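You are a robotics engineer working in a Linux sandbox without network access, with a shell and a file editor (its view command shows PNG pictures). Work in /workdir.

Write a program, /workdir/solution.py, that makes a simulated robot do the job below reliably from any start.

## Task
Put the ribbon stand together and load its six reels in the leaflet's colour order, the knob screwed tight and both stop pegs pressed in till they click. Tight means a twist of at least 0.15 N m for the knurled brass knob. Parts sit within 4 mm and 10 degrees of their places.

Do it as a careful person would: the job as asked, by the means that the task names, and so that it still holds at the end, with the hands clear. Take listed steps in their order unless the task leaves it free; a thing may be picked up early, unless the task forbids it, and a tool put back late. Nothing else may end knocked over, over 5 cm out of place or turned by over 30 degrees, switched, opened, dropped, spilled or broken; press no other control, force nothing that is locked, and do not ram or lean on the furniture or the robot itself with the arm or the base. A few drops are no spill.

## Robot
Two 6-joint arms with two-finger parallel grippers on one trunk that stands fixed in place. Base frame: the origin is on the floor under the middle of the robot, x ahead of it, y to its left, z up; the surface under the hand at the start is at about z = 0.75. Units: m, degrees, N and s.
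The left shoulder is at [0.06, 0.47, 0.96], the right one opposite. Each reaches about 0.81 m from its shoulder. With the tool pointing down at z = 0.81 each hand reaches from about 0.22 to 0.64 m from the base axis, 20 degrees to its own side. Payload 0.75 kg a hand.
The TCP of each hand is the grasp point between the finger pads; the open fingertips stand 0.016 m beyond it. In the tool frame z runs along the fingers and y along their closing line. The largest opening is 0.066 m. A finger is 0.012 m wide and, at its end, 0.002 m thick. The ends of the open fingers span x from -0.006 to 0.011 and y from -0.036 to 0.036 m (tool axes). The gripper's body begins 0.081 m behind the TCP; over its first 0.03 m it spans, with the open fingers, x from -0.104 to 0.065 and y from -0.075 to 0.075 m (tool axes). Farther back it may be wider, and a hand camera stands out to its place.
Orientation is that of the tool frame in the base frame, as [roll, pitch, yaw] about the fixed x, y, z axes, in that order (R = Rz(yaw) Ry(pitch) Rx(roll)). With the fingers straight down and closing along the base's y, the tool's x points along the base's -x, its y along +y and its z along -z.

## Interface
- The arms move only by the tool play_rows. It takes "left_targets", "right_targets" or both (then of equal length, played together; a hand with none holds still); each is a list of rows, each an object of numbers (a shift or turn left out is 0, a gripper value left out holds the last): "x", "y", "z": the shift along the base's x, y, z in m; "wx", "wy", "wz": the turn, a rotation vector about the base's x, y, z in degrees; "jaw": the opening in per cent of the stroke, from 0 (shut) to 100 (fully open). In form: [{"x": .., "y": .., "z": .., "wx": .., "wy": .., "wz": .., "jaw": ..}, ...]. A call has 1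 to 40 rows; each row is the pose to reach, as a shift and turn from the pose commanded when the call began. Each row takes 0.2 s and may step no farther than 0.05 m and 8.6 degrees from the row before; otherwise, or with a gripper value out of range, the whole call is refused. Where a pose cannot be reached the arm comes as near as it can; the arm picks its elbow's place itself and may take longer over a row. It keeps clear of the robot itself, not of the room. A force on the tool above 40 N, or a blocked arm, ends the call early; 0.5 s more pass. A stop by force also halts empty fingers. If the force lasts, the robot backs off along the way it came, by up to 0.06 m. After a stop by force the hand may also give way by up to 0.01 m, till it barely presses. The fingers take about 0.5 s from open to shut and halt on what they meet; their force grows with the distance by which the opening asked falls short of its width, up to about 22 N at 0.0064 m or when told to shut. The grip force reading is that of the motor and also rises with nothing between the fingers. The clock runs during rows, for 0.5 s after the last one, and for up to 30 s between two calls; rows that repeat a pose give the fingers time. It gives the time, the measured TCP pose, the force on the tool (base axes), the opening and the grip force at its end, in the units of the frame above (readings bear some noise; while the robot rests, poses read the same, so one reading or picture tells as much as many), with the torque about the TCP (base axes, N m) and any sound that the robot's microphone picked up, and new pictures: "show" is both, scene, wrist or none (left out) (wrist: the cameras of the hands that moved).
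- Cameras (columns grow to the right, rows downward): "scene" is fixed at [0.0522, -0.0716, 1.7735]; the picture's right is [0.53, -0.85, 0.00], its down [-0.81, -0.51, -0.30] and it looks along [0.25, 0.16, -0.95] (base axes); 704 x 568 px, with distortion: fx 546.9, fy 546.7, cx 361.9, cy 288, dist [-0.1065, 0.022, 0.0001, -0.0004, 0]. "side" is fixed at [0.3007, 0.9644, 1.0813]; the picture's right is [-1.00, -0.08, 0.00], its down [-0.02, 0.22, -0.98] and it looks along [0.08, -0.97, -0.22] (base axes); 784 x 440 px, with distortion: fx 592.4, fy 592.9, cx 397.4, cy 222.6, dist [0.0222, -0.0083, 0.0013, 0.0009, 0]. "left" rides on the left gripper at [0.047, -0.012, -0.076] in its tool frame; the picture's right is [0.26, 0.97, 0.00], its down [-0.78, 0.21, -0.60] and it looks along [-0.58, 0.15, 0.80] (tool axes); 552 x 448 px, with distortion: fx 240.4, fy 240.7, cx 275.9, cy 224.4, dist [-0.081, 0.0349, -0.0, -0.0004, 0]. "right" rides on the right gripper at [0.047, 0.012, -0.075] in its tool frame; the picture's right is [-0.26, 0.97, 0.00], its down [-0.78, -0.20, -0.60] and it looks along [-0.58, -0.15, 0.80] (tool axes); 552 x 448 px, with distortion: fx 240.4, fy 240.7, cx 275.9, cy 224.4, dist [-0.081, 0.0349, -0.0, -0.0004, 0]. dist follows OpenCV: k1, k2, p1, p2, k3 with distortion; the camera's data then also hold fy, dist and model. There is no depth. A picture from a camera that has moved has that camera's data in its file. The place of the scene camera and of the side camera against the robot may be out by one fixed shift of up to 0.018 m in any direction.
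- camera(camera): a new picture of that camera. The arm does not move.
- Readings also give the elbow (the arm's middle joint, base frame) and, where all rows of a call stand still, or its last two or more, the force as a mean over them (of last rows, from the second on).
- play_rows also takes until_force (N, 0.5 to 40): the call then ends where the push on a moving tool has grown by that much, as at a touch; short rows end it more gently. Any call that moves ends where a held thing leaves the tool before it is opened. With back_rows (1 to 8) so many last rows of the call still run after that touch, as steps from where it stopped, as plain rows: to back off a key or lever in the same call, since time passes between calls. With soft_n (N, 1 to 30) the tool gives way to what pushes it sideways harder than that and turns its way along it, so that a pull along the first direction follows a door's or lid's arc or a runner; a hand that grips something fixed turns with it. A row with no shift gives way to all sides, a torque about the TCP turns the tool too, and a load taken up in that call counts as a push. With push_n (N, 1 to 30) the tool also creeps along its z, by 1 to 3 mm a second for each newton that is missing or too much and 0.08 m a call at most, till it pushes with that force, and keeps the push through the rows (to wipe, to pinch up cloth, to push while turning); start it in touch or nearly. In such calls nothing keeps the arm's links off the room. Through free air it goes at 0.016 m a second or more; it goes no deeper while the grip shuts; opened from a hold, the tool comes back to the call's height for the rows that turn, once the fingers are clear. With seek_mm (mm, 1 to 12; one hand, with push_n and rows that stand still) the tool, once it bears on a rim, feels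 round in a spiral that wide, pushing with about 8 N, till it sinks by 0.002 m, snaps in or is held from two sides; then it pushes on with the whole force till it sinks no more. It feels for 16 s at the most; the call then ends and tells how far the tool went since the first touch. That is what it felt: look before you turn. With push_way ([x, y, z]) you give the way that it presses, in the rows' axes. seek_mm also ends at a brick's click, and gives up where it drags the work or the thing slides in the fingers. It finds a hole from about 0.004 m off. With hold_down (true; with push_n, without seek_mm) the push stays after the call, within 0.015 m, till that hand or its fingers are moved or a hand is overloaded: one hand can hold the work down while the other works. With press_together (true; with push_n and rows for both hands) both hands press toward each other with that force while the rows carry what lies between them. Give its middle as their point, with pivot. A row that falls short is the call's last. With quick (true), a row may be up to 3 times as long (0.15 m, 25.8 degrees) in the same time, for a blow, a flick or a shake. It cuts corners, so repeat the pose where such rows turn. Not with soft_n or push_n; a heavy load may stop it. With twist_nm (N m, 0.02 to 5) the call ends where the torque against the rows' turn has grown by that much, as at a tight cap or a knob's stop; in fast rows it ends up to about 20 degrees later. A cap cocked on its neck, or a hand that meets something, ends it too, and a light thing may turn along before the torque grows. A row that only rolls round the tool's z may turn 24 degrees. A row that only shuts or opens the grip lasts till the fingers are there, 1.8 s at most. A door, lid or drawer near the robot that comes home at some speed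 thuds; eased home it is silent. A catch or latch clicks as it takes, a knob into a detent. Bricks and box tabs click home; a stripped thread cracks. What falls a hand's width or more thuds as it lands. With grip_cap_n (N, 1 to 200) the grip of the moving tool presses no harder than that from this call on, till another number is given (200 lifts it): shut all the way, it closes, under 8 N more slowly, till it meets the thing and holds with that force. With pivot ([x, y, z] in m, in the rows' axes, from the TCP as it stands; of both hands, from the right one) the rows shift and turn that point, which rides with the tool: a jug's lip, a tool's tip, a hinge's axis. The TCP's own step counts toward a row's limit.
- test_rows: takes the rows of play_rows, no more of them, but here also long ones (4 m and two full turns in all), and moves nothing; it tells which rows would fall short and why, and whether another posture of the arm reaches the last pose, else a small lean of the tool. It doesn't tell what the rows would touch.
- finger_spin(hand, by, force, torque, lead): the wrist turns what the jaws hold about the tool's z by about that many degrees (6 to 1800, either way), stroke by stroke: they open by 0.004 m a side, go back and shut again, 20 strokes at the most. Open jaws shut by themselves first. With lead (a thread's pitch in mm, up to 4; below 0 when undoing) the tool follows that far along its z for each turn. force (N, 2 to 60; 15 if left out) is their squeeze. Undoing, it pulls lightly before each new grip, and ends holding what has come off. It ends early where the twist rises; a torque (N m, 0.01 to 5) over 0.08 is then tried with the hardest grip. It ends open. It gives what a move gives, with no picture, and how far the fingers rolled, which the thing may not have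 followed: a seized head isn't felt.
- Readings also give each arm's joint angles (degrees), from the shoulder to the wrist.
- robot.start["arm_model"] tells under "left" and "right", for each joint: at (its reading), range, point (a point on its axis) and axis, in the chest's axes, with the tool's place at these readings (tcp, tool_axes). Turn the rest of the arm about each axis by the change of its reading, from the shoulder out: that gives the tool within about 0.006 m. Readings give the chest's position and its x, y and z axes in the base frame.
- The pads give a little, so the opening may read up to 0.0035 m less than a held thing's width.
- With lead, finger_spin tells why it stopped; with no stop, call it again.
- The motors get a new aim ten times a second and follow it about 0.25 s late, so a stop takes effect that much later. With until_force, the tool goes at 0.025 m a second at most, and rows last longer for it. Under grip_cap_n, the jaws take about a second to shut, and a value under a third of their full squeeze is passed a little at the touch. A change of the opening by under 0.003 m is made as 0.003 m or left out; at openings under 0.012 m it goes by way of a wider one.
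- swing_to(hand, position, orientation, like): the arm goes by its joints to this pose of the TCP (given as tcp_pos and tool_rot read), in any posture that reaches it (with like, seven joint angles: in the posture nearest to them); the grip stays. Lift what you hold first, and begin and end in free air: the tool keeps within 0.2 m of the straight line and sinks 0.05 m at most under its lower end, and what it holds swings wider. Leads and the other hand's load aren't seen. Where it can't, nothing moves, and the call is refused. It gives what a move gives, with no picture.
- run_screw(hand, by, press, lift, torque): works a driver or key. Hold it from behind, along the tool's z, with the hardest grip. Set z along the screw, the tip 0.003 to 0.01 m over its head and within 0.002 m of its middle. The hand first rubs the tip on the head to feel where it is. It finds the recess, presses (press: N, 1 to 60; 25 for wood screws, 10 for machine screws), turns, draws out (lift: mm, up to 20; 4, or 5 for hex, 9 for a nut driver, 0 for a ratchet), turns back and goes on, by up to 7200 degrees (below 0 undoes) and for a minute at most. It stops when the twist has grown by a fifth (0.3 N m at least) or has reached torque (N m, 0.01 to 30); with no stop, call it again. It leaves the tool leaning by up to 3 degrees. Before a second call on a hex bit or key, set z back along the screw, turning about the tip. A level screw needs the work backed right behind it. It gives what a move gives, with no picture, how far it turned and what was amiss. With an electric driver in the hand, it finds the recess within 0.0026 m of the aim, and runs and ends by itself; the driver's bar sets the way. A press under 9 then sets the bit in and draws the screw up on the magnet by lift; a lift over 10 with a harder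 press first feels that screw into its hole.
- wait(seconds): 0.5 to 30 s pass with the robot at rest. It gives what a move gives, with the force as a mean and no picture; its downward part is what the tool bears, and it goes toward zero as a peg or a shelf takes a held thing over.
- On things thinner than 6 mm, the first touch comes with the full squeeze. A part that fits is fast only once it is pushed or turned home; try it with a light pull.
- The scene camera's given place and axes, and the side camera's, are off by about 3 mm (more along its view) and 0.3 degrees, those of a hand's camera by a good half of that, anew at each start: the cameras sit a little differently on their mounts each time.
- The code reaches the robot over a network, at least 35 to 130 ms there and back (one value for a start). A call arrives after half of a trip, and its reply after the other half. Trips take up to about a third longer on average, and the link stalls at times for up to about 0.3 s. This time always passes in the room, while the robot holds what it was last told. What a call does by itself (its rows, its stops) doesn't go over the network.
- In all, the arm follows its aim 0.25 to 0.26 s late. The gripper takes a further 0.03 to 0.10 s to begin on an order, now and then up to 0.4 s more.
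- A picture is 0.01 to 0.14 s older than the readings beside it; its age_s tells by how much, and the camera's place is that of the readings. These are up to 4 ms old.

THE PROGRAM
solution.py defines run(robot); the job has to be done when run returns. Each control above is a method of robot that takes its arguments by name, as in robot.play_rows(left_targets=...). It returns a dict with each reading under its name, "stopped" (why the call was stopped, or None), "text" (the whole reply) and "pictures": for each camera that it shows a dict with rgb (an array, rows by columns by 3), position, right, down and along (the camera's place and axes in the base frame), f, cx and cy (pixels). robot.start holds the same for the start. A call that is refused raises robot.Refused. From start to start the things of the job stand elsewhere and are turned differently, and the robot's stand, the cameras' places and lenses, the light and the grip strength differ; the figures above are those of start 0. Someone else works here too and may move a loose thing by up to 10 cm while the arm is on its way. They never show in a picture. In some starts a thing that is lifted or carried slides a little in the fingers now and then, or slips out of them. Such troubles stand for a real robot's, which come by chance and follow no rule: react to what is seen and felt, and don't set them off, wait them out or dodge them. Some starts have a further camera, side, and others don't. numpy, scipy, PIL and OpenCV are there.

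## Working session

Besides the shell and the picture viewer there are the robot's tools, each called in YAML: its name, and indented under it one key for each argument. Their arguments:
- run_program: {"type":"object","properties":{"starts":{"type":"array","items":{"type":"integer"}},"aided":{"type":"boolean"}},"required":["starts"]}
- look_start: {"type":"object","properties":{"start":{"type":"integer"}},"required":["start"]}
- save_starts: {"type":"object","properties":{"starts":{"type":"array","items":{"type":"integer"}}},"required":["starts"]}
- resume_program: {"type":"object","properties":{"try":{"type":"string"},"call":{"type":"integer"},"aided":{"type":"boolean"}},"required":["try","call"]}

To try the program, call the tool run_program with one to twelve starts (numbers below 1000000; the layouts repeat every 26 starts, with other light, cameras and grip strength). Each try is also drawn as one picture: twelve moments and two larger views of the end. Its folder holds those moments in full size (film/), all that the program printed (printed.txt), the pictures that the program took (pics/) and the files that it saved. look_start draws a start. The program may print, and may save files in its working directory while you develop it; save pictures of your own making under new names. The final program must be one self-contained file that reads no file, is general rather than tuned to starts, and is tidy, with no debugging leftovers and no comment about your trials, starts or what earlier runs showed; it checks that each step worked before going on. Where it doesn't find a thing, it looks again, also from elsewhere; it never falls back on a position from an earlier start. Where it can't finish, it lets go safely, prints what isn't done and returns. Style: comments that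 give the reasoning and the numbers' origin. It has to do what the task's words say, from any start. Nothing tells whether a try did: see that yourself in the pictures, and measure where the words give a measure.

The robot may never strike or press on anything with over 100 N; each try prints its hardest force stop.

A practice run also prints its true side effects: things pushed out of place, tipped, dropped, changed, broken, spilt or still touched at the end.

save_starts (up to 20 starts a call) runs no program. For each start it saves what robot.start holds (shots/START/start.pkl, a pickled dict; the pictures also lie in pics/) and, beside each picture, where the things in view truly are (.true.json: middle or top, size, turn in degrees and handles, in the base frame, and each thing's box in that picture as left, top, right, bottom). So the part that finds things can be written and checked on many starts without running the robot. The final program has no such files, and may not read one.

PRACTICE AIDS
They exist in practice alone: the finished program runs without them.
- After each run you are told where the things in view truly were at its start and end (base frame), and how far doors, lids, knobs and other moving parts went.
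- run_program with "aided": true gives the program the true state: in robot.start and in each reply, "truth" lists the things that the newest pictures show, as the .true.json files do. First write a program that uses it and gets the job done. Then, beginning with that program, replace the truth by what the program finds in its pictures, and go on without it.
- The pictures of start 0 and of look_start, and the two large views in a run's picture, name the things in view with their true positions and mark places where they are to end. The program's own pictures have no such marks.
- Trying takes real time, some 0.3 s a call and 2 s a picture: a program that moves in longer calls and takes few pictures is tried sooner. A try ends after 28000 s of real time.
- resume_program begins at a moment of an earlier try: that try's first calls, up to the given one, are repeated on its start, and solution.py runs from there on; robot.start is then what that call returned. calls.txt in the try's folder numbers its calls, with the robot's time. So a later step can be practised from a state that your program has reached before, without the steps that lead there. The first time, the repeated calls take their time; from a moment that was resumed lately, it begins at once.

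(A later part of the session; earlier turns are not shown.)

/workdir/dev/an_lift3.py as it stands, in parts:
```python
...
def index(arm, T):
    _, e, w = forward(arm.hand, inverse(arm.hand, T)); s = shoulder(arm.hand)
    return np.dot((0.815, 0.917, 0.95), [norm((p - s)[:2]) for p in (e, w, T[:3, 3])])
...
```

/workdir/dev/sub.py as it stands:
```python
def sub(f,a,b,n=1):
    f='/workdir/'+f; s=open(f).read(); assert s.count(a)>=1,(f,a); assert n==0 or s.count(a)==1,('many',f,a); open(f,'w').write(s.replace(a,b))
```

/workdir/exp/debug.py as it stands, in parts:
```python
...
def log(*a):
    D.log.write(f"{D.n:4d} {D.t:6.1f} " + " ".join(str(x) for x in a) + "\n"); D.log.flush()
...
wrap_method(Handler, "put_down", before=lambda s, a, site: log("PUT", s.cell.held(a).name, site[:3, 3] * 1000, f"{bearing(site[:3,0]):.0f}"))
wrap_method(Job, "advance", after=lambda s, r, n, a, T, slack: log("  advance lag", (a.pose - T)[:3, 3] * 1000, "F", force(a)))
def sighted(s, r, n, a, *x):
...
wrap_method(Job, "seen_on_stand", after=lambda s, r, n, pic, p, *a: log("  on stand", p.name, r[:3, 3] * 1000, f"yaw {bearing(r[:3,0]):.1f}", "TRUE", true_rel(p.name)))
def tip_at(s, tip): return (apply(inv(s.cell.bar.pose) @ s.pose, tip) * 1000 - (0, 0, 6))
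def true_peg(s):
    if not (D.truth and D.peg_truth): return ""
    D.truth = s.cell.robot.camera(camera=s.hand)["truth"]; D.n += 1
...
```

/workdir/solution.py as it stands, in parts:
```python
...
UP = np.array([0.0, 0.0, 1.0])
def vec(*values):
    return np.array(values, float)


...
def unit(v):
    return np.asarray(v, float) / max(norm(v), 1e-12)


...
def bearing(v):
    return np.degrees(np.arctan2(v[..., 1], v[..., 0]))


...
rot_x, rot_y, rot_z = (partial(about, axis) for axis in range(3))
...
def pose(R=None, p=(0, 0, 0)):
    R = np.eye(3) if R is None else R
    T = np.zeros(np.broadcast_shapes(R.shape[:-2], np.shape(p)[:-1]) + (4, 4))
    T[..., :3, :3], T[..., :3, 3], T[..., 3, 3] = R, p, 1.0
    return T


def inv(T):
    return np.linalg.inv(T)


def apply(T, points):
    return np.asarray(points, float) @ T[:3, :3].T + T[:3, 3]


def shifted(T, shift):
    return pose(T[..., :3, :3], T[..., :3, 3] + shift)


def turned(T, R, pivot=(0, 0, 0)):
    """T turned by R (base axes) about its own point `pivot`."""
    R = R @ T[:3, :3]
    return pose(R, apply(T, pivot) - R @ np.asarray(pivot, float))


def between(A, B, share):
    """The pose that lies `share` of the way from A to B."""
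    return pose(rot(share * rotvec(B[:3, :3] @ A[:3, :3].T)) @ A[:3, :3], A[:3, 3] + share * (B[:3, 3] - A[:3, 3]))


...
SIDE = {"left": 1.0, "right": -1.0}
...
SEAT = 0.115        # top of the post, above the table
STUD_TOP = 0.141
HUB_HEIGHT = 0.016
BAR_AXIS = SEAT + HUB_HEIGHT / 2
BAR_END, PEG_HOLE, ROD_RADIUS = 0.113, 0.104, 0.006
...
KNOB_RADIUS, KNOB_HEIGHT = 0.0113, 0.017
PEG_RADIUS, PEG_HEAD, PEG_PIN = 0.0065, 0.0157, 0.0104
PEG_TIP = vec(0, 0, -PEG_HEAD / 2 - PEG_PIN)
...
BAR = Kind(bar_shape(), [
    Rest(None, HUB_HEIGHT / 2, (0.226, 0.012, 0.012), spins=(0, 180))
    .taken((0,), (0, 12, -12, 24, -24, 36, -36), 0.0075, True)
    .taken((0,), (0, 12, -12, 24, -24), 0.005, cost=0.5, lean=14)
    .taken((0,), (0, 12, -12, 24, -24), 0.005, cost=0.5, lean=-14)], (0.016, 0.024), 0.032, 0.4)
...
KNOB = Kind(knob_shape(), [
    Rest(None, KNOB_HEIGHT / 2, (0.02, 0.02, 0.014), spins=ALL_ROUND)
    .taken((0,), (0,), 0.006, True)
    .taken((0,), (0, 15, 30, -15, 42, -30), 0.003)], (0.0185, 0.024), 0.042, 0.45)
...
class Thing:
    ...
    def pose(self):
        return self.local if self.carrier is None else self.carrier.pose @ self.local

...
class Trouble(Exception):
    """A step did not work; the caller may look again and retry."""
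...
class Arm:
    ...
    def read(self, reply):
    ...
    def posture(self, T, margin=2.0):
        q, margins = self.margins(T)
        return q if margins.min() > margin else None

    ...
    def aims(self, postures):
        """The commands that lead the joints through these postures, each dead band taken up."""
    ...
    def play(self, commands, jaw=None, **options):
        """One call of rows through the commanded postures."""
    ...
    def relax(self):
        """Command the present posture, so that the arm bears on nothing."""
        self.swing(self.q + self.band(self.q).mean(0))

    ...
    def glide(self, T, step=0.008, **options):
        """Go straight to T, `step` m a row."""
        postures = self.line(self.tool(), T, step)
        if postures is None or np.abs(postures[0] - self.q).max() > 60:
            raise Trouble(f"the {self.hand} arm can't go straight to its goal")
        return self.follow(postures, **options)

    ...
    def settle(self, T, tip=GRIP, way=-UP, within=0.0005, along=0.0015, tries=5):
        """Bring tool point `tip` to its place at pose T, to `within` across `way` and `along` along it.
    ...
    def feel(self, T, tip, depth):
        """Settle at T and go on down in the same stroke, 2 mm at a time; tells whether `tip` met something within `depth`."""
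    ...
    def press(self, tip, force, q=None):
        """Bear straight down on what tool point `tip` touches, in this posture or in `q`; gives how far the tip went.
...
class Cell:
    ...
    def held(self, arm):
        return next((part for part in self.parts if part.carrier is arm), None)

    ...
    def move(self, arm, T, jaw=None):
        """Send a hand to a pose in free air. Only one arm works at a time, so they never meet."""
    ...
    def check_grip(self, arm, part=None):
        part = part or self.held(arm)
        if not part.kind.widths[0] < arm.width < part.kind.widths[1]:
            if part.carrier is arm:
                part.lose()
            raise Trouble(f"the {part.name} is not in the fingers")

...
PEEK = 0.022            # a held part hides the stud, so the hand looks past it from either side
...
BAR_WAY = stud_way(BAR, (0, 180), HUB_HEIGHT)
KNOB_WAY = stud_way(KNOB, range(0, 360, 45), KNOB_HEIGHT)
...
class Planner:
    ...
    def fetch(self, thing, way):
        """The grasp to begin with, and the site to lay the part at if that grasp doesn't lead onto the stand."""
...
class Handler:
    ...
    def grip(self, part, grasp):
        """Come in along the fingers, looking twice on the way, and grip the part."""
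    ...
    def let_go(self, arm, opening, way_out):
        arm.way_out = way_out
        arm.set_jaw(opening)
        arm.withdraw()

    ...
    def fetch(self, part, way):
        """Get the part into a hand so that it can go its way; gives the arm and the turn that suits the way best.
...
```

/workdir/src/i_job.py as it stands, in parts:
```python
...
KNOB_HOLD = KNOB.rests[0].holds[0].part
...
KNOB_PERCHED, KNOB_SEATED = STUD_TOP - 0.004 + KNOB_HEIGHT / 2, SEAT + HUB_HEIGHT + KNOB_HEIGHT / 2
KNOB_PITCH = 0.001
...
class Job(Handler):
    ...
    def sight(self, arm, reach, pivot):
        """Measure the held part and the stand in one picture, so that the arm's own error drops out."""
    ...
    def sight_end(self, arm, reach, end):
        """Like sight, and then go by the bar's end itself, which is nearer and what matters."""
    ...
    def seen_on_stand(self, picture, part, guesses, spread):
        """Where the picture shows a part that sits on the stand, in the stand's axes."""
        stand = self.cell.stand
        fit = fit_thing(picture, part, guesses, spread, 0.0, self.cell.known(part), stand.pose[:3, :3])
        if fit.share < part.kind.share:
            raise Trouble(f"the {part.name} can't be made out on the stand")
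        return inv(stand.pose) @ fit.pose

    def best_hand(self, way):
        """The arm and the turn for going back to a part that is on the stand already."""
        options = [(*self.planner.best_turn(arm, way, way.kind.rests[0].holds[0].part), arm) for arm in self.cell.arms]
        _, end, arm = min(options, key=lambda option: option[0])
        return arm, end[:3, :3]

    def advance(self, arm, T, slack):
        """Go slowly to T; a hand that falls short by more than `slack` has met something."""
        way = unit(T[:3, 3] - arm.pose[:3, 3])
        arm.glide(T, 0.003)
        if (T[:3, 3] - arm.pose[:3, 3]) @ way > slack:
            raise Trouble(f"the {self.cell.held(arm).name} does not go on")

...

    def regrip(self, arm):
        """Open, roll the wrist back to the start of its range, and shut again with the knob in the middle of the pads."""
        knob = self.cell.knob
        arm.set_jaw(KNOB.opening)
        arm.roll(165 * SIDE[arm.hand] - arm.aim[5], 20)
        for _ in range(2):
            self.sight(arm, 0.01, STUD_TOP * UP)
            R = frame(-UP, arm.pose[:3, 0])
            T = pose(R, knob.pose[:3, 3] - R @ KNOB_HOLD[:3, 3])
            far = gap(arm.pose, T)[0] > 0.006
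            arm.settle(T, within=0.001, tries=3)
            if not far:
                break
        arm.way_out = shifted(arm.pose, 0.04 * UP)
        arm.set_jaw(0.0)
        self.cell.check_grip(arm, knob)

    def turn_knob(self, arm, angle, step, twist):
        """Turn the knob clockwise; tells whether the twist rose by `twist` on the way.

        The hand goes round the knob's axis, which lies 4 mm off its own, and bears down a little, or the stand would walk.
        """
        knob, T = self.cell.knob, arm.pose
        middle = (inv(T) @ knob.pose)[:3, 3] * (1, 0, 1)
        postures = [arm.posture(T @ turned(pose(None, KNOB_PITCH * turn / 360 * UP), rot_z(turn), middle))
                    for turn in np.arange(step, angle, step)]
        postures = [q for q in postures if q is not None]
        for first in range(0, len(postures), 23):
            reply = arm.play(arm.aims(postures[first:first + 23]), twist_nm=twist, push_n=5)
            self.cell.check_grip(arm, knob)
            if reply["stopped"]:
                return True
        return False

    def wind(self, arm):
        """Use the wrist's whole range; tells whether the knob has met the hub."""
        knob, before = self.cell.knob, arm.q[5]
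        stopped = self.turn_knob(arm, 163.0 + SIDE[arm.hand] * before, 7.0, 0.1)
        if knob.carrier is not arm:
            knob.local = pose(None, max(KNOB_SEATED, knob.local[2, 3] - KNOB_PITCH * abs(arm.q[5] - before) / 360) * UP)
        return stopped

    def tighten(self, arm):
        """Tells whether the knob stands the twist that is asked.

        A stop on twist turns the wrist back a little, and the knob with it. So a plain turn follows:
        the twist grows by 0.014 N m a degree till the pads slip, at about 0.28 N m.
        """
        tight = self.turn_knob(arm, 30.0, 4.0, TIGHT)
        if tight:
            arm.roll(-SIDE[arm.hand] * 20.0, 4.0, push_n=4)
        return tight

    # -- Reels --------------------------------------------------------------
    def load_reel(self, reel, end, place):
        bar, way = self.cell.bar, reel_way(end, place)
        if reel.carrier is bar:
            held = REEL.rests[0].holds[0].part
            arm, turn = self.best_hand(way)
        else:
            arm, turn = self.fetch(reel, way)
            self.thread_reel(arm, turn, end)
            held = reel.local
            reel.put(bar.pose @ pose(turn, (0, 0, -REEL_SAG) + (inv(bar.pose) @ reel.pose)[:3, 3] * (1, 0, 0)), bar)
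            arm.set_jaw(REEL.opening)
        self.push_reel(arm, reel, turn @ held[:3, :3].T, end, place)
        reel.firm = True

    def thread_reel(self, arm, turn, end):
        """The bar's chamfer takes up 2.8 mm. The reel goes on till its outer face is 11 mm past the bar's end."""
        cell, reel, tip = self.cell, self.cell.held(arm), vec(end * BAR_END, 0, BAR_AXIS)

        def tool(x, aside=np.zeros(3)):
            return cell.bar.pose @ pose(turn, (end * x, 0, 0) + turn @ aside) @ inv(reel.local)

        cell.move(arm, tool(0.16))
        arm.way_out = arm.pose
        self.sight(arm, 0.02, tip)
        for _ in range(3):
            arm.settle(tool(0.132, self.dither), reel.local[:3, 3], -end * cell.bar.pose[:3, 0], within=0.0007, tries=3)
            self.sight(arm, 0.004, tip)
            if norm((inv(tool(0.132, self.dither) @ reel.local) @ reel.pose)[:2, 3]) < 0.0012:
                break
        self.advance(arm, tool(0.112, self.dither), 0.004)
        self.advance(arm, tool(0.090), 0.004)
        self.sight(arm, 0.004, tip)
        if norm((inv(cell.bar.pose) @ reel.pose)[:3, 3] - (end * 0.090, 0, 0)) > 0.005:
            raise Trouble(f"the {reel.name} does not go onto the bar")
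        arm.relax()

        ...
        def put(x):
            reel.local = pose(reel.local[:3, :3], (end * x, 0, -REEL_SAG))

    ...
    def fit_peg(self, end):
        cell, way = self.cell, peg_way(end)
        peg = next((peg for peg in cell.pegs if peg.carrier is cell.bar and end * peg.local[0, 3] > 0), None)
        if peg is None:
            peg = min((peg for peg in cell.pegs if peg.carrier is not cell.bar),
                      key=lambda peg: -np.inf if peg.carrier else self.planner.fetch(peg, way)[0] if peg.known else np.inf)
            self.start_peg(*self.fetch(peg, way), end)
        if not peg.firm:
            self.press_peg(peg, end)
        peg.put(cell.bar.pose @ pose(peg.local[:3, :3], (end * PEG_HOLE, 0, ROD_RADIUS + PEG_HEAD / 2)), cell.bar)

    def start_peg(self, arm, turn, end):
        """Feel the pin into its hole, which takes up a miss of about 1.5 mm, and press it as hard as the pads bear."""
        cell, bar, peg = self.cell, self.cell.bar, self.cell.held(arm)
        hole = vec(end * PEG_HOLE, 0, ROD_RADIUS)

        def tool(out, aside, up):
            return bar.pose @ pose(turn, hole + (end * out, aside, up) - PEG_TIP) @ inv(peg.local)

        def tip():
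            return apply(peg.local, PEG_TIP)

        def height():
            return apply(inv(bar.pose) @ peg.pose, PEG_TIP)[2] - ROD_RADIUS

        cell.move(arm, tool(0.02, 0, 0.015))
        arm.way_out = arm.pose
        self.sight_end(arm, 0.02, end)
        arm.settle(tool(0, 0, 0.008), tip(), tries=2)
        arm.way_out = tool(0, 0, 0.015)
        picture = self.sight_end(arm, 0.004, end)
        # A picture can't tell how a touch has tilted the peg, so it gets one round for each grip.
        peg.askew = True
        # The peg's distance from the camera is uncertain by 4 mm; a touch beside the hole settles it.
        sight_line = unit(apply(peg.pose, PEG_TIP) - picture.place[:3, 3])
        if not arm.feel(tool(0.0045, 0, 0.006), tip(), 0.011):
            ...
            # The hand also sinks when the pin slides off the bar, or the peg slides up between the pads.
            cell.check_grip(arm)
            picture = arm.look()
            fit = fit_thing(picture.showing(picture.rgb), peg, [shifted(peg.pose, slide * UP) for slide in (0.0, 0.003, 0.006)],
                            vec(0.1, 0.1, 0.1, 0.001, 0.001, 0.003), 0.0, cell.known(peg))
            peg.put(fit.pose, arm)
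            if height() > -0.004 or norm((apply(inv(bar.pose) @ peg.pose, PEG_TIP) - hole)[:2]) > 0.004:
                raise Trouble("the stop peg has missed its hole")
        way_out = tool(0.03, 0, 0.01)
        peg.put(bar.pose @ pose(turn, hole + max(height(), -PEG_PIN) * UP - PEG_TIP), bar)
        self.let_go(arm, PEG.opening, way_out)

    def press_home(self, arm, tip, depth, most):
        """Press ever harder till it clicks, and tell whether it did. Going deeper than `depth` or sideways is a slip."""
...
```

```bash
cd /workdir; cp -r src /tmp/src_ctx10; cat > dev/ed.py <<'E'
from sub import sub
import re
f='/workdir/src/i_job.py'; s=open(f).read()
a=s.index("    def advance(self, arm, T, slack):"); b=s.index("    def regrip(self, arm):")
s=s[:a]+'''    def feel_in(self, arm, mouth, tip, beside):
        """Lower the held part's point `tip` 3 mm past the pose `mouth`, where a pin meets its hole.

        The part's distance from the camera is uncertain by 4 mm; a touch `beside` the mouth settles it.
        Gives a function that tells the tip's height over the mouth.
        """
        part = self.cell.held(arm)

        def tool(shift):
            return mouth @ pose(None, shift - tip) @ inv(part.local)

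        def height():
            return (apply(part.pose, tip) - mouth[:3, 3])[2]

        # A picture can't tell well how a touch has tilted the part, so it gets one round for each grip.
        part.askew = True
        if not arm.feel(shifted(tool(0.007 * UP), beside), apply(part.local, tip), 0.012):
            raise Trouble(f"the {part.name} does not meet the stand")
        sight_line = apply(part.pose, tip) - (arm.pose @ arm.mount)[:3, 3]
        part.put(shifted(part.pose, -height() / sight_line[2] * sight_line), arm)
        for shift in HOPS:
            arm.glide(shifted(arm.pose, (0.004 - height()) * UP), 0.003)
            arm.feel(tool(shift + 0.002 * UP), apply(part.local, tip), 0.006)
            # A hole may be snug: 6 N take a peg's pin only 2 to 5 mm in, but beside the hole they take it nowhere.
            for force in (6, 6, 9, 9):
                if height() < -0.003 or arm.press(apply(part.local, tip), force)[2] > -0.0005 and height() > -0.0015:
                    break
            if height() < -0.003:
                return height
        raise Trouble(f"the {part.name} does not go on")

    # -- Bar and knob -------------------------------------------------------
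    def onto_stud(self, arm, turn, thickness):
        """Look at the stud from either side of the held part, and feel the part's hole onto it."""
        cell, stand, part = self.cell, self.cell.stand, self.cell.held(arm)
        top, underside = STUD_TOP * UP, -thickness / 2 * UP

        def tool(aside, up):
            return stand.pose @ pose(turn, top) @ pose(None, (0, aside, up) - underside) @ inv(part.local)

        cell.move(arm, tool(0, 0.03))
        arm.way_out = arm.pose
        self.sight(arm, 0.02, top)
        peeks = []
        for aside in (PEEK, -PEEK):
            arm.glide(tool(aside, 0.012))
            self.sight(arm, 0.004, top)
            peeks.append(stand.pose)
        stand.put(between(*peeks, 0.5))
        arm.way_out = tool(0, 0.03)
        mouth = stand.pose @ pose(turn, top)
        return self.feel_in(arm, mouth, underside, -0.007 * mouth[:3, 1])

    def fit_bar(self):
        cell, bar = self.cell, self.cell.bar
        if bar.carrier is cell.stand:
            return
        arm, turn = self.fetch(bar, BAR_WAY)
        height = self.onto_stud(arm, turn, HUB_HEIGHT)
        # Let go any higher, the bar cocks on the stud; so it is pressed onto its seat, and wiggled in between the cheeks.
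        arm.glide(shifted(arm.pose, (SEAT - STUD_TOP - height()) * UP), 0.003)
        for force, wiggle in ((6, 0), (6, 0), (9, 2), (9, -4), (12, 2), (15, 0), (15, 0)):
            arm.press(bar.local[:3, 3], force, arm.posture(turned(arm.pose, rot_z(wiggle), bar.local[:3, 3])))
            if height() < SEAT - STUD_TOP + 0.002:
                break
        arm.relax()
        self.sight(arm, 0.004, STUD_TOP * UP)
        # From above, heights read up to 4 mm too large; on top of the cheeks the bar would be 6 mm higher still.
        x, y, z = (inv(cell.stand.pose) @ bar.pose)[:3, 3]
        if math.hypot(x, y) > 0.003 or z > BAR_AXIS + 0.0055:
            raise Trouble("the cross bar does not reach its seat")
        bar.put(cell.stand.pose @ pose(None, BAR_AXIS * UP), cell.stand)
        self.let_go(arm, BAR.opening, arm.way_out)

    def fit_knob(self):
        cell, stand, knob = self.cell, self.cell.stand, self.cell.knob
        if knob.carrier is stand:
            arm, turn = self.best_hand(KNOB_WAY)
            cell.move(arm, stand.pose @ pose(turn, (STUD_TOP + 0.04) * UP) @ inv(KNOB_HOLD), KNOB.opening)
            arm.way_out = arm.pose
            self.sight(arm, 0.02, STUD_TOP * UP)
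        else:
            arm, turn = self.fetch(knob, KNOB_WAY)
            self.onto_stud(arm, turn, KNOB_HEIGHT)
            arm.relax()
            knob.put(stand.pose @ pose(None, KNOB_PERCHED * UP), stand)
            self.wind(arm)
        if not knob.firm:
            self.screw_knob(arm)
        self.let_go(arm, KNOB.opening, arm.way_out)
        # The bar had 2.5 degrees of play between the cheeks; now it is fast.
        picture = self.sight(arm, 0.01, STUD_TOP * UP)
        bar = self.seen_on_stand(picture, cell.bar, [cell.bar.pose], vec(0.2, 0.2, 2.0, 0.002, 0.002, 0.002))
        cell.bar.put(stand.pose @ pose(rot_z(bearing(bar[:3, 0])), BAR_AXIS * UP), stand)
        cell.bar.firm = True

    def screw_knob(self, arm):
        """A fingertip that catches on the hub could feign the stop, so two more grips must find the knob tight."""
        knob, stops = self.cell.knob, 0
        for _ in range(18):
            self.regrip(arm)
            stops = stops + 1 if (self.tighten if stops else self.wind)(arm) else 0
            if stops == 3:
                knob.local, knob.firm = pose(None, KNOB_SEATED * UP), True
                return
        raise Trouble("the knob does not come tight")

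'''+s[b:]
a=s.index("    def turn_knob(self, arm"); b=s.index("    # -- Reels")
s=s[:a]+'''    def wind(self, arm):
        """Turn the knob clockwise through the wrist's whole range; tells whether it has met the hub.

        The hand goes round the knob's axis, which lies 4 mm off its own, and bears down a little, or the stand would walk.
        """
        knob, T, before, stopped = self.cell.knob, arm.pose, arm.q[5], False
        middle = (inv(T) @ knob.pose)[:3, 3] * (1, 0, 1)
        postures = [arm.posture(T @ turned(pose(None, KNOB_PITCH * turn / 360 * UP), rot_z(turn), middle))
                    for turn in np.arange(7.0, 163.0 + SIDE[arm.hand] * before, 7.0)]
        postures = [q for q in postures if q is not None]
        while postures and not stopped:
            stopped = arm.play(arm.aims(postures[:23]), twist_nm=0.1, push_n=5)["stopped"]
            postures = postures[23:]
            self.cell.check_grip(arm, knob)
        arm.relax()
        knob.local = pose(None, max(KNOB_SEATED, knob.local[2, 3] - KNOB_PITCH * abs(arm.q[5] - before) / 360) * UP)
        return bool(stopped)

    def tighten(self, arm):
        """Turn on by 4 degrees at a time; tells whether the knob stands the twist that is asked.

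        A stop on twist would turn the wrist back a little, and the knob with it. 8 N straight down
        keep the stand from turning, and the pads slip before anything can be harmed.
        """
        middle, firm = (inv(arm.pose) @ self.cell.knob.pose)[:3, 3] * (1, 0, 1), 0
        for _ in range(10):
            arm.press(middle, 8, arm.posture(arm.pose @ turned(np.eye(4), rot_z(4), middle)))
            firm += arm.torque[2] > TIGHT
            if firm == 2:
                break
        arm.relax()
        self.cell.check_grip(arm, self.cell.knob)
        return firm > 0

'''+s[b:]
a=s.index("    def start_peg(self"); b=s.index("        if not peg.firm:\n            # The hand also sinks")
s=s[:a]+'''    def start_peg(self, arm, turn, end):
        """Feel the pin into its hole, and press it as hard as the pads bear."""
        cell, bar, peg = self.cell, self.cell.bar, self.cell.held(arm)
        hole = vec(end * PEG_HOLE, 0, ROD_RADIUS)

        def tool(out, up):
            return bar.pose @ pose(turn, hole + (end * out, 0, up) - PEG_TIP) @ inv(peg.local)

        cell.move(arm, tool(0.02, 0.015))
        arm.way_out = arm.pose
        self.sight_end(arm, 0.02, end)
        arm.settle(tool(0, 0.008), apply(peg.local, PEG_TIP), tries=2)
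        arm.way_out = tool(0, 0.015)
        self.sight_end(arm, 0.004, end)
        height = self.feel_in(arm, bar.pose @ pose(turn, hole), PEG_TIP, 0.0045 * end * bar.pose[:3, 0])
        peg.firm = self.press_home(arm, apply(peg.local, PEG_TIP), PEG_PIN + height(), 22)
'''+s[b:]
s=s.replace("way_out = tool(0.03, 0, 0.01)","way_out = tool(0.03, 0.01)")
s=s.replace('''    def thread_reel(self, arm, turn, end):''','''    def advance(self, arm, T):
        """Go slowly to T; a hand that falls short by 4 mm has met something."""
        way = unit(T[:3, 3] - arm.pose[:3, 3])
        arm.glide(T, 0.003)
        if (T[:3, 3] - arm.pose[:3, 3]) @ way > 0.004:
            raise Trouble(f"the {self.cell.held(arm).name} does not go on")

    def thread_reel(self, arm, turn, end):''')
s=s.replace("self.advance(arm, tool(0.112, self.dither), 0.004)","self.advance(arm, tool(0.112, self.dither))").replace("self.advance(arm, tool(0.090), 0.004)","self.advance(arm, tool(0.090))")
s=re.sub(r"PEG_TRIES = .*\nTIGHT = .*\n",'''# A hole takes up a miss of about 1.5 mm, so a pin that misses is tried again that far to each side.
HOPS = [0.0015 * vec(x, y, 0) for x, y in ((0, 0), (1, 0), (-1, 0), (0, 1), (0, -1), (2, 0), (-2, 0),
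                                          (1, 1), (-1, -1), (1, -1), (-1, 1))]
TIGHT = 0.23        # N m: the 0.15 that the task asks, 0.06 for the wrist's own friction, and some to spare
''',s)
open(f,'w').write(s)
sub('exp/debug.py','after=lambda s, r, n, a, T, slack: log("  advance lag"','after=lambda s, r, n, a, T: log("  advance lag"')
sub('exp/debug.py','''def tip_at(s, tip): return (apply(inv(s.cell.bar.pose) @ s.pose, tip) * 1000 - (0, 0, 6))''','''def tip_at(s, tip):
    if s.cell.knob.firm: return (apply(inv(s.cell.bar.pose) @ s.pose, tip) * 1000 - (0, 0, 6))
    return apply(inv(s.cell.stand.pose) @ s.pose, tip) * 1000 - (0, 0, 141)''')
E
cd dev; python3 ed.py; cd ..; cat exp/p4.py; dev/build.sh exp/debug.py; python3 -m pyflakes solution.py 2>&1 | head; cat dev/st.sh; cat dev/peglog.sh
```

```text
D.peg_truth = True
_steps = Job.steps
Job.steps = lambda self: _steps(self)[:2] + _steps(self)[-2:][::int(np.sign(self.cell.stand.pose[1, 3] + 1e-9))]
_home = Job.press_home
def home(self, arm, tip, depth, most):
    if self.cell.held(arm) and any(p.firm for p in self.cell.pegs): most = 0
    return _home(self, arm, tip, depth, most)
Job.press_home = home
2628 solution.py
python3.13: No module named pyflakes
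#!/bin/bash
# st.sh RUN : steps and troubles of each start, compact
for d in /workdir/runs/$1_start*; do echo "## $(basename $d) $(tail -1 $d/log.txt | awk '{print $1, $2}')"; grep -E "STEP|!!!|Traceback|REFUSED" $d/log.txt | awk '{ if ($3=="===") {printf "%s@%s ", $5, $1} else {printf "\n    %s\n", substr($0,1,170)} } END {print ""}'; done
#!/bin/bash
for d in "$@"; do echo "== $d"; awk '/STEP .* stop peg/{f=1} f' /workdir/runs/${d/_/_start}/log.txt | grep -E "felt|pressed|home|!!!|PICK|>>|start_peg|END" | sed -E 's/ [zx]\[[^]]*\]//g; s/\[[-0-9. ]* [5-7]\.[0-9]? *\] y[-0-9]* t(8|9)[0-9]//; s/; the commanded pose is now the measured one//; s/ +/ /g; s/\[ /[/g; s/ \]/]/g; s/stop peg/peg/g; s/np.float64//g' | awk '{$2=""; print}' | cut -c1-170; done
```

run_program:
  starts: [53,54,65,60]
  aided: true

```text
start 53: the program ran to its end; ended at 200 s after 87 calls; force stops 0; side effects: none; picture: runs/042_start53/film.png
truly, at the start (base frame, m): ribbon stand base middle [0.582, -0.017, 0.82], turned -179.0 degrees; cross bar middle [0.365, 0.001, 0.758], turned -96.0 degrees; purple ribbon reel middle [0.516, 0.188, 0.762], turned -119.0 degrees; blue ribbon reel middle [0.457, 0.092, 0.762], turned 121.0 degrees; green ribbon reel middle [0.436, -0.115, 0.762], turned 6.0 degrees; yellow ribbon reel middle [0.661, 0.303, 0.762], turned 151.0 degrees; pink ribbon reel middle [0.496, -0.229, 0.762], turned -49.0 degrees; red ribbon reel middle [0.643, -0.157, 0.762], turned 50.0 degrees; knurled brass knob middle [0.53, -0.11, 0.758], turned -127.0 degrees; stop peg middle [0.559, -0.178, 0.756], turned -102.0 degrees; stop peg middle [0.552, 0.086, 0.756], turned -34.0 degrees; peg block middle [0.45, -0.025, 0.758], turned -90.0 degrees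; album back board middle [0.47, -0.7, 0.788], turned -90.0 degrees; spacer strip middle [0.47, -0.559, 0.754], turned -92.0 degrees; spacer strip middle [0.47, -0.506, 0.754], turned -89.0 degrees
truly, at the end (base frame, m): ribbon stand base middle [0.582, -0.017, 0.82], turned -179.0 degrees; cross bar middle [0.365, 0.001, 0.758], turned -96.0 degrees; purple ribbon reel middle [0.516, 0.188, 0.762], turned -119.0 degrees; blue ribbon reel middle [0.457, 0.092, 0.762], turned 121.0 degrees; green ribbon reel middle [0.41, 0.199, 0.762], turned 126.0 degrees; yellow ribbon reel middle [0.661, 0.303, 0.762], turned 151.0 degrees; pink ribbon reel middle [0.331, 0.13, 0.762], turned 27.0 degrees; red ribbon reel middle [0.643, -0.157, 0.762], turned 50.0 degrees; knurled brass knob middle [0.53, -0.11, 0.758], turned -127.0 degrees; stop peg middle [0.559, -0.178, 0.756], turned -102.0 degrees; stop peg middle [0.552, 0.086, 0.756], turned -34.0 degrees; spacer strip middle [0.47, -0.559, 0.754], turned -92.0 degrees; spacer strip middle [0.47, -0.506, 0.754], turned -89.0 degrees; teal t-shirt middle [0.513, 0.502, 0.772], its own corners (two of the hem, then the upper outer ends) [[0.461, 0.495, 0.755], [0.48, 0.503, 0.752], [0.55, 0.445, 0.751], [0.428, 0.58, 0.751]], the middle of its top edge [0.56, 0.546, 0.752], 23% lying open; album back board middle [0.47, -0.7, 0.788], turned -90.0 degrees; spacer strip middle [0.47, -0.453, 0.754], turned -91.0 degrees
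[80] cross bar: the red reel can't be moved out of the way
[81] cross bar: the red reel can't be moved out of the way
[82] cross bar: the red reel can't be moved out of the way
[83] cross bar: the red reel can't be moved out of the way
[84] cross bar: the red reel can't be moved out of the way
[85] cross bar: the red reel can't be moved out of the way
[86] cross bar: the red reel can't be moved out of the way
[86] gave up at: cross bar
[86] Not done: cross bar, knob, green reel, yellow reel, blue reel, pink reel, purple reel, red reel, first stop peg, second stop peg
calls 86 t 184 cpu 76

start 54: the program ran to its end; ended at 1189 s after 767 calls; force stops 0; side effects: none; picture: runs/042_start54/film.png
truly, at the start (base frame, m): ribbon stand base middle [0.568, 0.032, 0.82], turned -88.0 degrees; cross bar middle [0.304, 0.112, 0.758], turned -87.0 degrees; purple ribbon reel middle [0.503, 0.357, 0.762], turned 73.0 degrees; blue ribbon reel middle [0.325, 0.33, 0.762], turned -27.0 degrees; green ribbon reel middle [0.44, -0.166, 0.762], turned -18.0 degrees; yellow ribbon reel middle [0.452, 0.269, 0.762], turned -94.0 degrees; pink ribbon reel middle [0.581, -0.151, 0.762], turned 135.0 degrees; red ribbon reel middle [0.336, -0.205, 0.762], turned -38.0 degrees; knurled brass knob middle [0.53, 0.193, 0.758], turned -54.0 degrees; stop peg middle [0.472, 0.056, 0.756], turned -127.0 degrees; stop peg middle [0.616, -0.241, 0.756], turned 157.0 degrees; peg block middle [0.4, -0.025, 0.758], turned -90.0 degrees; spacer strip middle [0.42, -0.4, 0.754], turned -88.0 degrees; spacer strip middle [0.42, -0.453, 0.754], turned -91.0 degrees
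truly, at the end (base frame, m): ribbon stand base middle [0.487, 0.118, 0.82], turned -92.0 degrees; cross bar middle [0.486, 0.118, 0.873], turned -93.0 degrees; purple ribbon reel middle [0.49, 0.198, 0.872], turned 177.0 degrees; blue ribbon reel middle [0.489, 0.171, 0.872], turned -3.0 degrees; green ribbon reel middle [0.488, 0.145, 0.872], turned 177.0 degrees; yellow ribbon reel middle [0.485, 0.089, 0.872], turned -3.0 degrees; pink ribbon reel middle [0.484, 0.065, 0.872], turned -3.0 degrees; red ribbon reel middle [0.483, 0.037, 0.872], turned 177.0 degrees; knurled brass knob middle [0.487, 0.118, 0.889], turned -42.0 degrees; stop peg middle [0.491, 0.222, 0.881], turned 75.0 degrees; stop peg middle [0.482, 0.014, 0.881], turned -93.0 degrees; spacer strip middle [0.42, -0.559, 0.754], turned -92.0 degrees; teal t-shirt middle [0.463, 0.502, 0.772], its own corners (two of the hem, then the upper outer ends) [[0.411, 0.495, 0.755], [0.43, 0.503, 0.752], [0.5, 0.445, 0.751], [0.378, 0.58, 0.751]], the middle of its top edge [0.51, 0.546, 0.752], 23% lying open; spacer strip middle [0.42, -0.506, 0.754], turned -89.0 degrees; album back board middle [0.42, -0.7, 0.788], turned -90.0 degrees; spacer strip middle [0.42, -0.453, 0.754], turned -91.0 degrees
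[112] cross bar: the stand is not where it was
[766] Done: the stand is together, loaded and pegged.
calls 766 t 1189 cpu 107

start 65: the program ran to its end; ended at 1069 s after 693 calls; force stops 0; side effects: none; picture: runs/042_start65/film.png
truly, at the start (base frame, m): ribbon stand base middle [0.449, 0.119, 0.82], turned -98.0 degrees; cross bar middle [0.271, 0.085, 0.758], turned 108.0 degrees; purple ribbon reel middle [0.303, 0.29, 0.762], turned 132.0 degrees; blue ribbon reel middle [0.521, 0.436, 0.762], turned -2.0 degrees; green ribbon reel middle [0.476, -0.083, 0.762], turned 178.0 degrees; yellow ribbon reel middle [0.528, 0.304, 0.762], turned -8.0 degrees; pink ribbon reel middle [0.287, -0.154, 0.762], turned 77.0 degrees; red ribbon reel middle [0.388, -0.176, 0.762], turned -8.0 degrees; knurled brass knob middle [0.417, -0.076, 0.758], turned 102.0 degrees; stop peg middle [0.277, 0.36, 0.756], turned -144.0 degrees; stop peg middle [0.555, 0.066, 0.756], turned -70.0 degrees; peg block middle [0.35, 0.025, 0.758], turned -90.0 degrees; spacer strip middle [0.37, -0.35, 0.754], turned -88.0 degrees; purple album page middle [0.545, -0.34, 0.77], turned -89.0 degrees; spacer strip middle [0.37, -0.403, 0.754], turned -91.0 degrees; ribbon stand leaflet middle [0.692, 0.093, 0.883], turned -90.0 degrees
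truly, at the end (base frame, m): ribbon stand base middle [0.453, 0.118, 0.82], turned -102.0 degrees; cross bar middle [0.453, 0.118, 0.873], turned 78.0 degrees; purple ribbon reel middle [0.47, 0.196, 0.871], turned 168.0 degrees; blue ribbon reel middle [0.464, 0.17, 0.871], turned -12.0 degrees; green ribbon reel middle [0.459, 0.145, 0.871], turned 178.0 degrees; yellow ribbon reel middle [0.447, 0.09, 0.872], turned 168.0 degrees; pink ribbon reel middle [0.441, 0.064, 0.872], turned 168.0 degrees; red ribbon reel middle [0.436, 0.04, 0.872], turned 173.0 degrees; knurled brass knob middle [0.453, 0.118, 0.889], turned 158.0 degrees; stop peg middle [0.475, 0.219, 0.881], turned 81.0 degrees; stop peg middle [0.431, 0.016, 0.881], turned -89.0 degrees; teal t-shirt middle [0.413, 0.552, 0.772], its own corners (two of the hem, then the upper outer ends) [[0.361, 0.545, 0.755], [0.38, 0.553, 0.752], [0.45, 0.495, 0.751], [0.328, 0.63, 0.751]], the middle of its top edge [0.46, 0.596, 0.752], 23% lying open; album back board middle [0.37, -0.65, 0.788], turned -90.0 degrees; spacer strip middle [0.37, -0.509, 0.754], turned -92.0 degrees; spacer strip middle [0.37, -0.456, 0.754], turned -89.0 degrees; spacer strip middle [0.37, -0.403, 0.754], turned -91.0 degrees
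[91] knob: the knob is not where it was
[104] knob: the knob is not where it was
[692] Done: the stand is together, loaded and pegged.
calls 692 t 1069 cpu 88

start 60: the program ran to its end; ended at 1059 s after 701 calls; force stops 0; side effects: none; picture: runs/042_start60/film.png
truly, at the start (base frame, m): ribbon stand base middle [0.444, 0.084, 0.82], turned -91.0 degrees; cross bar middle [0.227, 0.115, 0.758], turned 76.0 degrees; purple ribbon reel middle [0.332, 0.281, 0.762], turned -75.0 degrees; blue ribbon reel middle [0.4, 0.386, 0.762], turned 177.0 degrees; green ribbon reel middle [0.445, -0.083, 0.762], turned 47.0 degrees; yellow ribbon reel middle [0.46, 0.262, 0.762], turned 150.0 degrees; pink ribbon reel middle [0.233, -0.082, 0.762], turned 92.0 degrees; red ribbon reel middle [0.332, -0.139, 0.762], turned -53.0 degrees; knurled brass knob middle [0.32, 0.103, 0.758], turned -50.0 degrees; stop peg middle [0.44, -0.153, 0.756], turned 44.0 degrees; stop peg middle [0.353, 0.039, 0.756], turned 163.0 degrees; peg block middle [0.3, 0.025, 0.758], turned -90.0 degrees; ribbon stand leaflet middle [0.638, 0.102, 0.883], turned -89.0 degrees; spacer strip middle [0.32, -0.35, 0.754], turned -88.0 degrees; spacer strip middle [0.32, -0.403, 0.754], turned -91.0 degrees; purple album page middle [0.495, -0.34, 0.77], turned -89.0 degrees
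truly, at the end (base frame, m): ribbon stand base middle [0.447, 0.085, 0.82], turned -93.0 degrees; cross bar middle [0.447, 0.084, 0.873], turned 87.0 degrees; purple ribbon reel middle [0.452, 0.165, 0.871], turned -3.0 degrees; blue ribbon reel middle [0.45, 0.138, 0.871], turned 177.0 degrees; green ribbon reel middle [0.449, 0.112, 0.871], turned 27.0 degrees; yellow ribbon reel middle [0.445, 0.056, 0.872], turned -3.0 degrees; pink ribbon reel middle [0.444, 0.03, 0.872], turned 177.0 degrees; red ribbon reel middle [0.442, 0.005, 0.872], turned 141.0 degrees; knurled brass knob middle [0.447, 0.085, 0.889], turned -48.0 degrees; stop peg middle [0.441, -0.019, 0.881], turned -83.0 degrees; stop peg middle [0.453, 0.188, 0.881], turned 89.0 degrees; teal t-shirt middle [0.362, 0.552, 0.772], its own corners (two of the hem, then the upper outer ends) [[0.311, 0.545, 0.755], [0.33, 0.554, 0.752], [0.4, 0.495, 0.751], [0.278, 0.63, 0.751]], the middle of its top edge [0.41, 0.597, 0.752], 23% lying open; album back board middle [0.32, -0.65, 0.788], turned -90.0 degrees; spacer strip middle [0.32, -0.509, 0.754], turned -92.0 degrees; spacer strip middle [0.32, -0.456, 0.754], turned -89.0 degrees; blue album page middle [0.495, -0.65, 0.77], turned -88.0 degrees
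[393] blue reel: the blue reel is not where it was
[606] second stop peg: the right arm can't reach its goal
[700] Done: the stand is together, loaded and pegged.
calls 700 t 1059 cpu 85
```

```bash
cd /workdir; grep END runs/042*/log.txt | cut -c1-260; grep -E "PICK|PUT|SLIDE|slid|survey|calibrated" runs/042_start53/log.txt | head -20 | cut -c1-200; dev/peglog.sh 042_54 042_65 042_60 | cut -c1-110 | grep -v ">>"
```

```text
runs/042_start53/log.txt:  86  184.1 END [np.float64(-201.8), np.float64(-100.1), np.float64(-201.6), np.float64(-331.3), np.float64(-124.7), np.float64(128.1)] [array([157.7, 211.6,  -2. ]), array([-104.1,  177.1,   -2. ])] [53.6 92.1  8. ] y52 t0 [216.7 -21.
runs/042_start54/log.txt: 766 1188.6 END [np.float64(-80.1), np.float64(-53.1), np.float64(-27.1), np.float64(29.0), np.float64(53.0), np.float64(81.0)] [array([-104.1,   -0.4,    8. ]), array([104.1,   1.4,   8. ])] [  0.   0. 139.] y50 t0 [  0.  -1. 123.] y-
runs/042_start60/log.txt: 700 1058.7 END [np.float64(-81.2), np.float64(-54.1), np.float64(-28.1), np.float64(28.1), np.float64(54.1), np.float64(79.2)] [array([103.2,  -0.6,   8. ]), array([-104.2,    0.5,    8. ])] [  0.   0. 139.] y45 t0 [  1.    0.1 123. ]
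runs/042_start65/log.txt: 692 1068.8 END [np.float64(-79.8), np.float64(-53.2), np.float64(-27.7), np.float64(28.6), np.float64(55.3), np.float64(79.8)] [array([-103.4,    0.5,    8. ]), array([104.3,  -0.3,   8. ])] [ -0.   0. 139.] y-100 t0 [ -0.   0. 123.] 
   3    6.6 survey ['stand off 21', 'purple reel off 21', 'blue reel off 21', 'green reel off 21', 'yellow reel off 21', 'pink reel off 21', 'red reel off 21', 'cross bar off 21', 'knob off 21', 'stop
  28   66.1 survey ['stop peg off 15', 'stop peg off 12']
  28   66.1 survey ['stop peg off 15', 'stop peg off 12']
  28   66.1 calibrated [array([-1.1, -0.5,  0.2,  3.4, -2.2,  3.1]), array([-0.6, -0.1, -0.1, -0.2, -0.7, -0.1])] [array([ 0.3, -0.1,  0.2]), array([-0.8, -0.1, -0.4])] ['purple', 'blue', 'green', 'ye
  30  100.5 survey ['stop peg off 15', 'stop peg off 12']
  30  100.5 PICK green reel left tilt 43 cost 2.4 at [ 443.8 -118.6  762. ] final False
  47  124.3 PUT green reel [415. 200. 762.] 45
  57  146.2 survey ['stop peg off 15', 'stop peg off 12']
  57  146.2 PICK pink reel right tilt 28 cost 0.1 at [ 503.5 -233.8  762. ] final True
  69  162.5 PUT pink reel [340. 125. 762.] 45
  80  184.1 survey ['stop peg off 15', 'stop peg off 12']
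  81  184.1 survey ['stop peg off 15', 'stop peg off 12']
  82  184.1 survey ['stop peg off 15', 'stop peg off 12']
  83  184.1 survey ['stop peg off 15', 'stop peg off 12']
  84  184.1 survey ['stop peg off 15', 'stop peg off 12']
  85  184.1 survey ['stop peg off 15', 'stop peg off 12']
  86  184.1 survey ['stop peg off 15', 'stop peg off 12']
== 042_54
623  PICK peg right tilt 20 cost 0.1 at [315.2 -75.5 756.5] final True
648  PICK peg left tilt 20 cost 0.0 at [314.7 -50.1 756.5] final True
688  felt True [-107.8 1.9 -0.8] F [-9.3 1.4 8.2]
702  felt True [-104.1 0.5 -0.5] F [-5.8 3.1 6.4]
703  pressed 6 [-104.4 0.2 -2.2] F [2. -0.3 4.3] tq -0.13 w 11.5 0
704  pressed 6 [-104.5 0.1 -3.3] F [2.7 -1.2 4.4] tq -0.17 w 11.5 0
705  pressed 8 [-104.2 -0. -4.4] F [1.3 -2.3 7.1] tq -0.09 w 11.5 0
706  pressed 8 [-104.4 0.2 -5.1] F [-1.3 -1.4 8.5] tq -0.12 w 11.5 0
707  pressed 11 [-104.3 0.1 -6.4] F [3.3 -1.2 10.4] tq -0.05 w 11.5 0
708  pressed 11 [-104.2 -0.1 -6.7] F [2.3 -2.1 11.9] tq -0.2 w 11.5 0
709  pressed 14 [-104.6 -0.1 -11.3] F [6.4 -3.9 11.3] tq -0.05 w 11.5 1
710  home True
714  PICK peg right tilt 20 cost 0.1 at [612.6 -240.2 756.5] final True
745  felt True [108.7 0.7 0.6] F [-8.2 -5.1 3.3]
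753  felt True [103.9 0.2 -1.1] F [-11.9 -7.3 4.9]
754  pressed 6 [104.5 0.3 -2.3] F [4.1 3.6 4.8] tq 0.23 w 11.5 1
755  pressed 6 [104.5 0.2 -2.6] F [3.8 3.6 5.6] tq 0.19 w 11.5 1
756  pressed 9 [104.6 0. -3.4] F [-3.9 0.3 9.5] tq -0.01 w 11.5 1
757  pressed 8 [104.6 -0. -3.5] F [-1.5 0.5 9.2] tq -0.02 w 11.5 1
758  pressed 11 [105.2 -0.2 -6.5] F [-0.1 2.2 10.7] tq 0.06 w 11.5 1
759  pressed 11 [105.4 -0.4 -7.4] F [0.5 1.6 12.5] tq 0.1 w 11.5 1
760  pressed 11 [105.3 -0.3 -7.5] F [2.7 4. 11.1] tq -0.03 w 11.5 1
761  pressed 14 [105.7 -0.8 -11.7] F [2.4 3.7 13.7] tq 0.05 w 11.5 2
762  home True
766  !!! Done: the stand is together, loaded and pegged.
766  END [(-80.1), (-53.1), (-27.1), (29.0), (53.0), (81.0)] [array([-104.1, -0.4, 8.]), array([104.1, 1.4, 8.
== 042_65
564  PICK peg left tilt 12 cost 1.8 at [271.3 362. 756.5] final True
595  felt True [-108.5 1.5 -0.7] F [-9.4 3.3 8.1]
607  felt True [-104. 0.1 -3.5] F [-10. 3.2 7.9]
608  pressed 8 [-104.2 0.2 -5.3] F [1.4 -2.1 5.8] tq -0.08 w 11.5 0
609  pressed 8 [-104.2 0.2 -5.6] F [0.6 -0.8 7.7] tq -0.06 w 11.5 0
610  pressed 11 [-104.2 0.3 -6.6] F [1. -1.2 11.] tq -0.03 w 11.5 0
611  pressed 11 [-104.2 0.4 -7.] F [1.7 0. 11.9] tq -0.09 w 11.5 0
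612  pressed 14 [-104.6 0.1 -11.2] F [6.8 -2.6 10.6] tq -0.16 w 11.5 1
613  home True
617  PICK peg left tilt 32 cost 6.2 at [559.5 66.5 756.5] final False
641  PICK peg right tilt 20 cost 0.1 at [314.6 -74.2 756.5] final True
645  PICK peg right tilt 12 cost 0.3 at [316.7 -68.8 754.5] final True
673  felt True [107.7 -0.4 2.2] F [-6.7 -3.4 5.5]
681  felt True [103.8 0.3 -0.1] F [-8.7 -6.3 5.2]
682  pressed 6 [104.3 0.2 -2.5] F [2.4 4.2 4.3] tq 0.11 w 11.5 1
683  pressed 6 [104.5 0. -4.] F [1.6 2.5 5.3] tq 0.12 w 11.5 1
684  pressed 8 [105.1 -0.1 -4.9] F [0.8 2.1 8.6] tq 0.06 w 11.5 1
685  pressed 8 [105.1 -0. -5.] F [0. 2.7 9.1] tq -0.05 w 11.5 1
686  pressed 11 [105.6 -0.3 -6.6] F [2.2 2.5 10.5] tq -0.05 w 11.5 1
687  pressed 11 [106.7 -0.5 -10.9] F [2.6 4.2 9.8] tq 0.0 w 11.5 2
688  home True
692  !!! Done: the stand is together, loaded and pegged.
692  END [(-79.8), (-53.2), (-27.7), (28.6), (55.3), (79.8)] [array([-103.4, 0.5, 8.]), array([104.3, -0.3, 8.
== 042_60
555  PICK peg left tilt 20 cost 0.1 at [356.7 36.9 756.4] final True
584  felt True [-108.8 0.7 0.5] F [-8.1 2.5 5.4]
595  felt False [-103.8 0.2 -5.] F [-9.7 3.8 8.8]
596  pressed 8 [-104.1 0.1 -5.9] F [-1.2 -0.3 8.8] tq -0.14 w 11.8 0
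597  pressed 8 [-104.1 0. -6.1] F [-1.6 -0.7 9.5] tq -0.15 w 11.8 0
598  pressed 11 [-104.2 -0.2 -6.6] F [1.2 -2.1 11.6] tq -0.17 w 11.8 0
599  pressed 14 [-104.2 -0.6 -11.2] F [0.5 -3.6 13.] tq 0.05 w 11.8 1
600  home True
604  PICK peg right tilt 12 cost 1.4 at [451.7 -153.2 756.5] final True
606  !!! second peg: the right arm can't reach its goal
611  PICK peg right tilt 0 cost 0.4 at [450. -153.3 754.7] final False
635  PICK peg right tilt 20 cost 0.1 at [439.4 -150.2 756.5] final True
673  felt True [108.1 0.6 0.9] F [-7.1 -5.6 5.5]
687  felt True [104. 0.2 -0.8] F [-8.7 -6.1 4.4]
688  pressed 6 [104.1 0.2 -1.9] F [2.6 2.7 6.2] tq 0.18 w 11.8 1
689  pressed 6 [104. 0.1 -3.3] F [2.2 3.1 4.9] tq 0.13 w 11.8 1
690  pressed 8 [104.2 -0.1 -4.7] F [5.6 6.7 6.7] tq 0.22 w 11.8 1
691  pressed 8 [104.4 -0.1 -5.6] F [6. 6.2 7.] tq 0.22 w 11.8 1
692  pressed 8 [104.4 -0.1 -5.7] F [5.2 5.5 7.2] tq 0.24 w 11.8 1
693  pressed 11 [104.6 -0.2 -7.1] F [0.8 3. 11.1] tq 0.11 w 11.8 1
694  pressed 11 [104.5 -0.2 -7.4] F [0.5 1.7 12.7] tq 0.2 w 11.8 1
695  pressed 14 [105. -0.6 -11.5] F [6.7 4.7 12.2] tq 0.27 w 11.8 2
696  home True
700  !!! Done: the stand is together, loaded and pegged.
700  END [(-81.2), (-54.1), (-28.1), (28.1), (54.1), (79.2)] [array([103.2, -0.6, 8.]), array([-104.2, 0.5, 8.
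```

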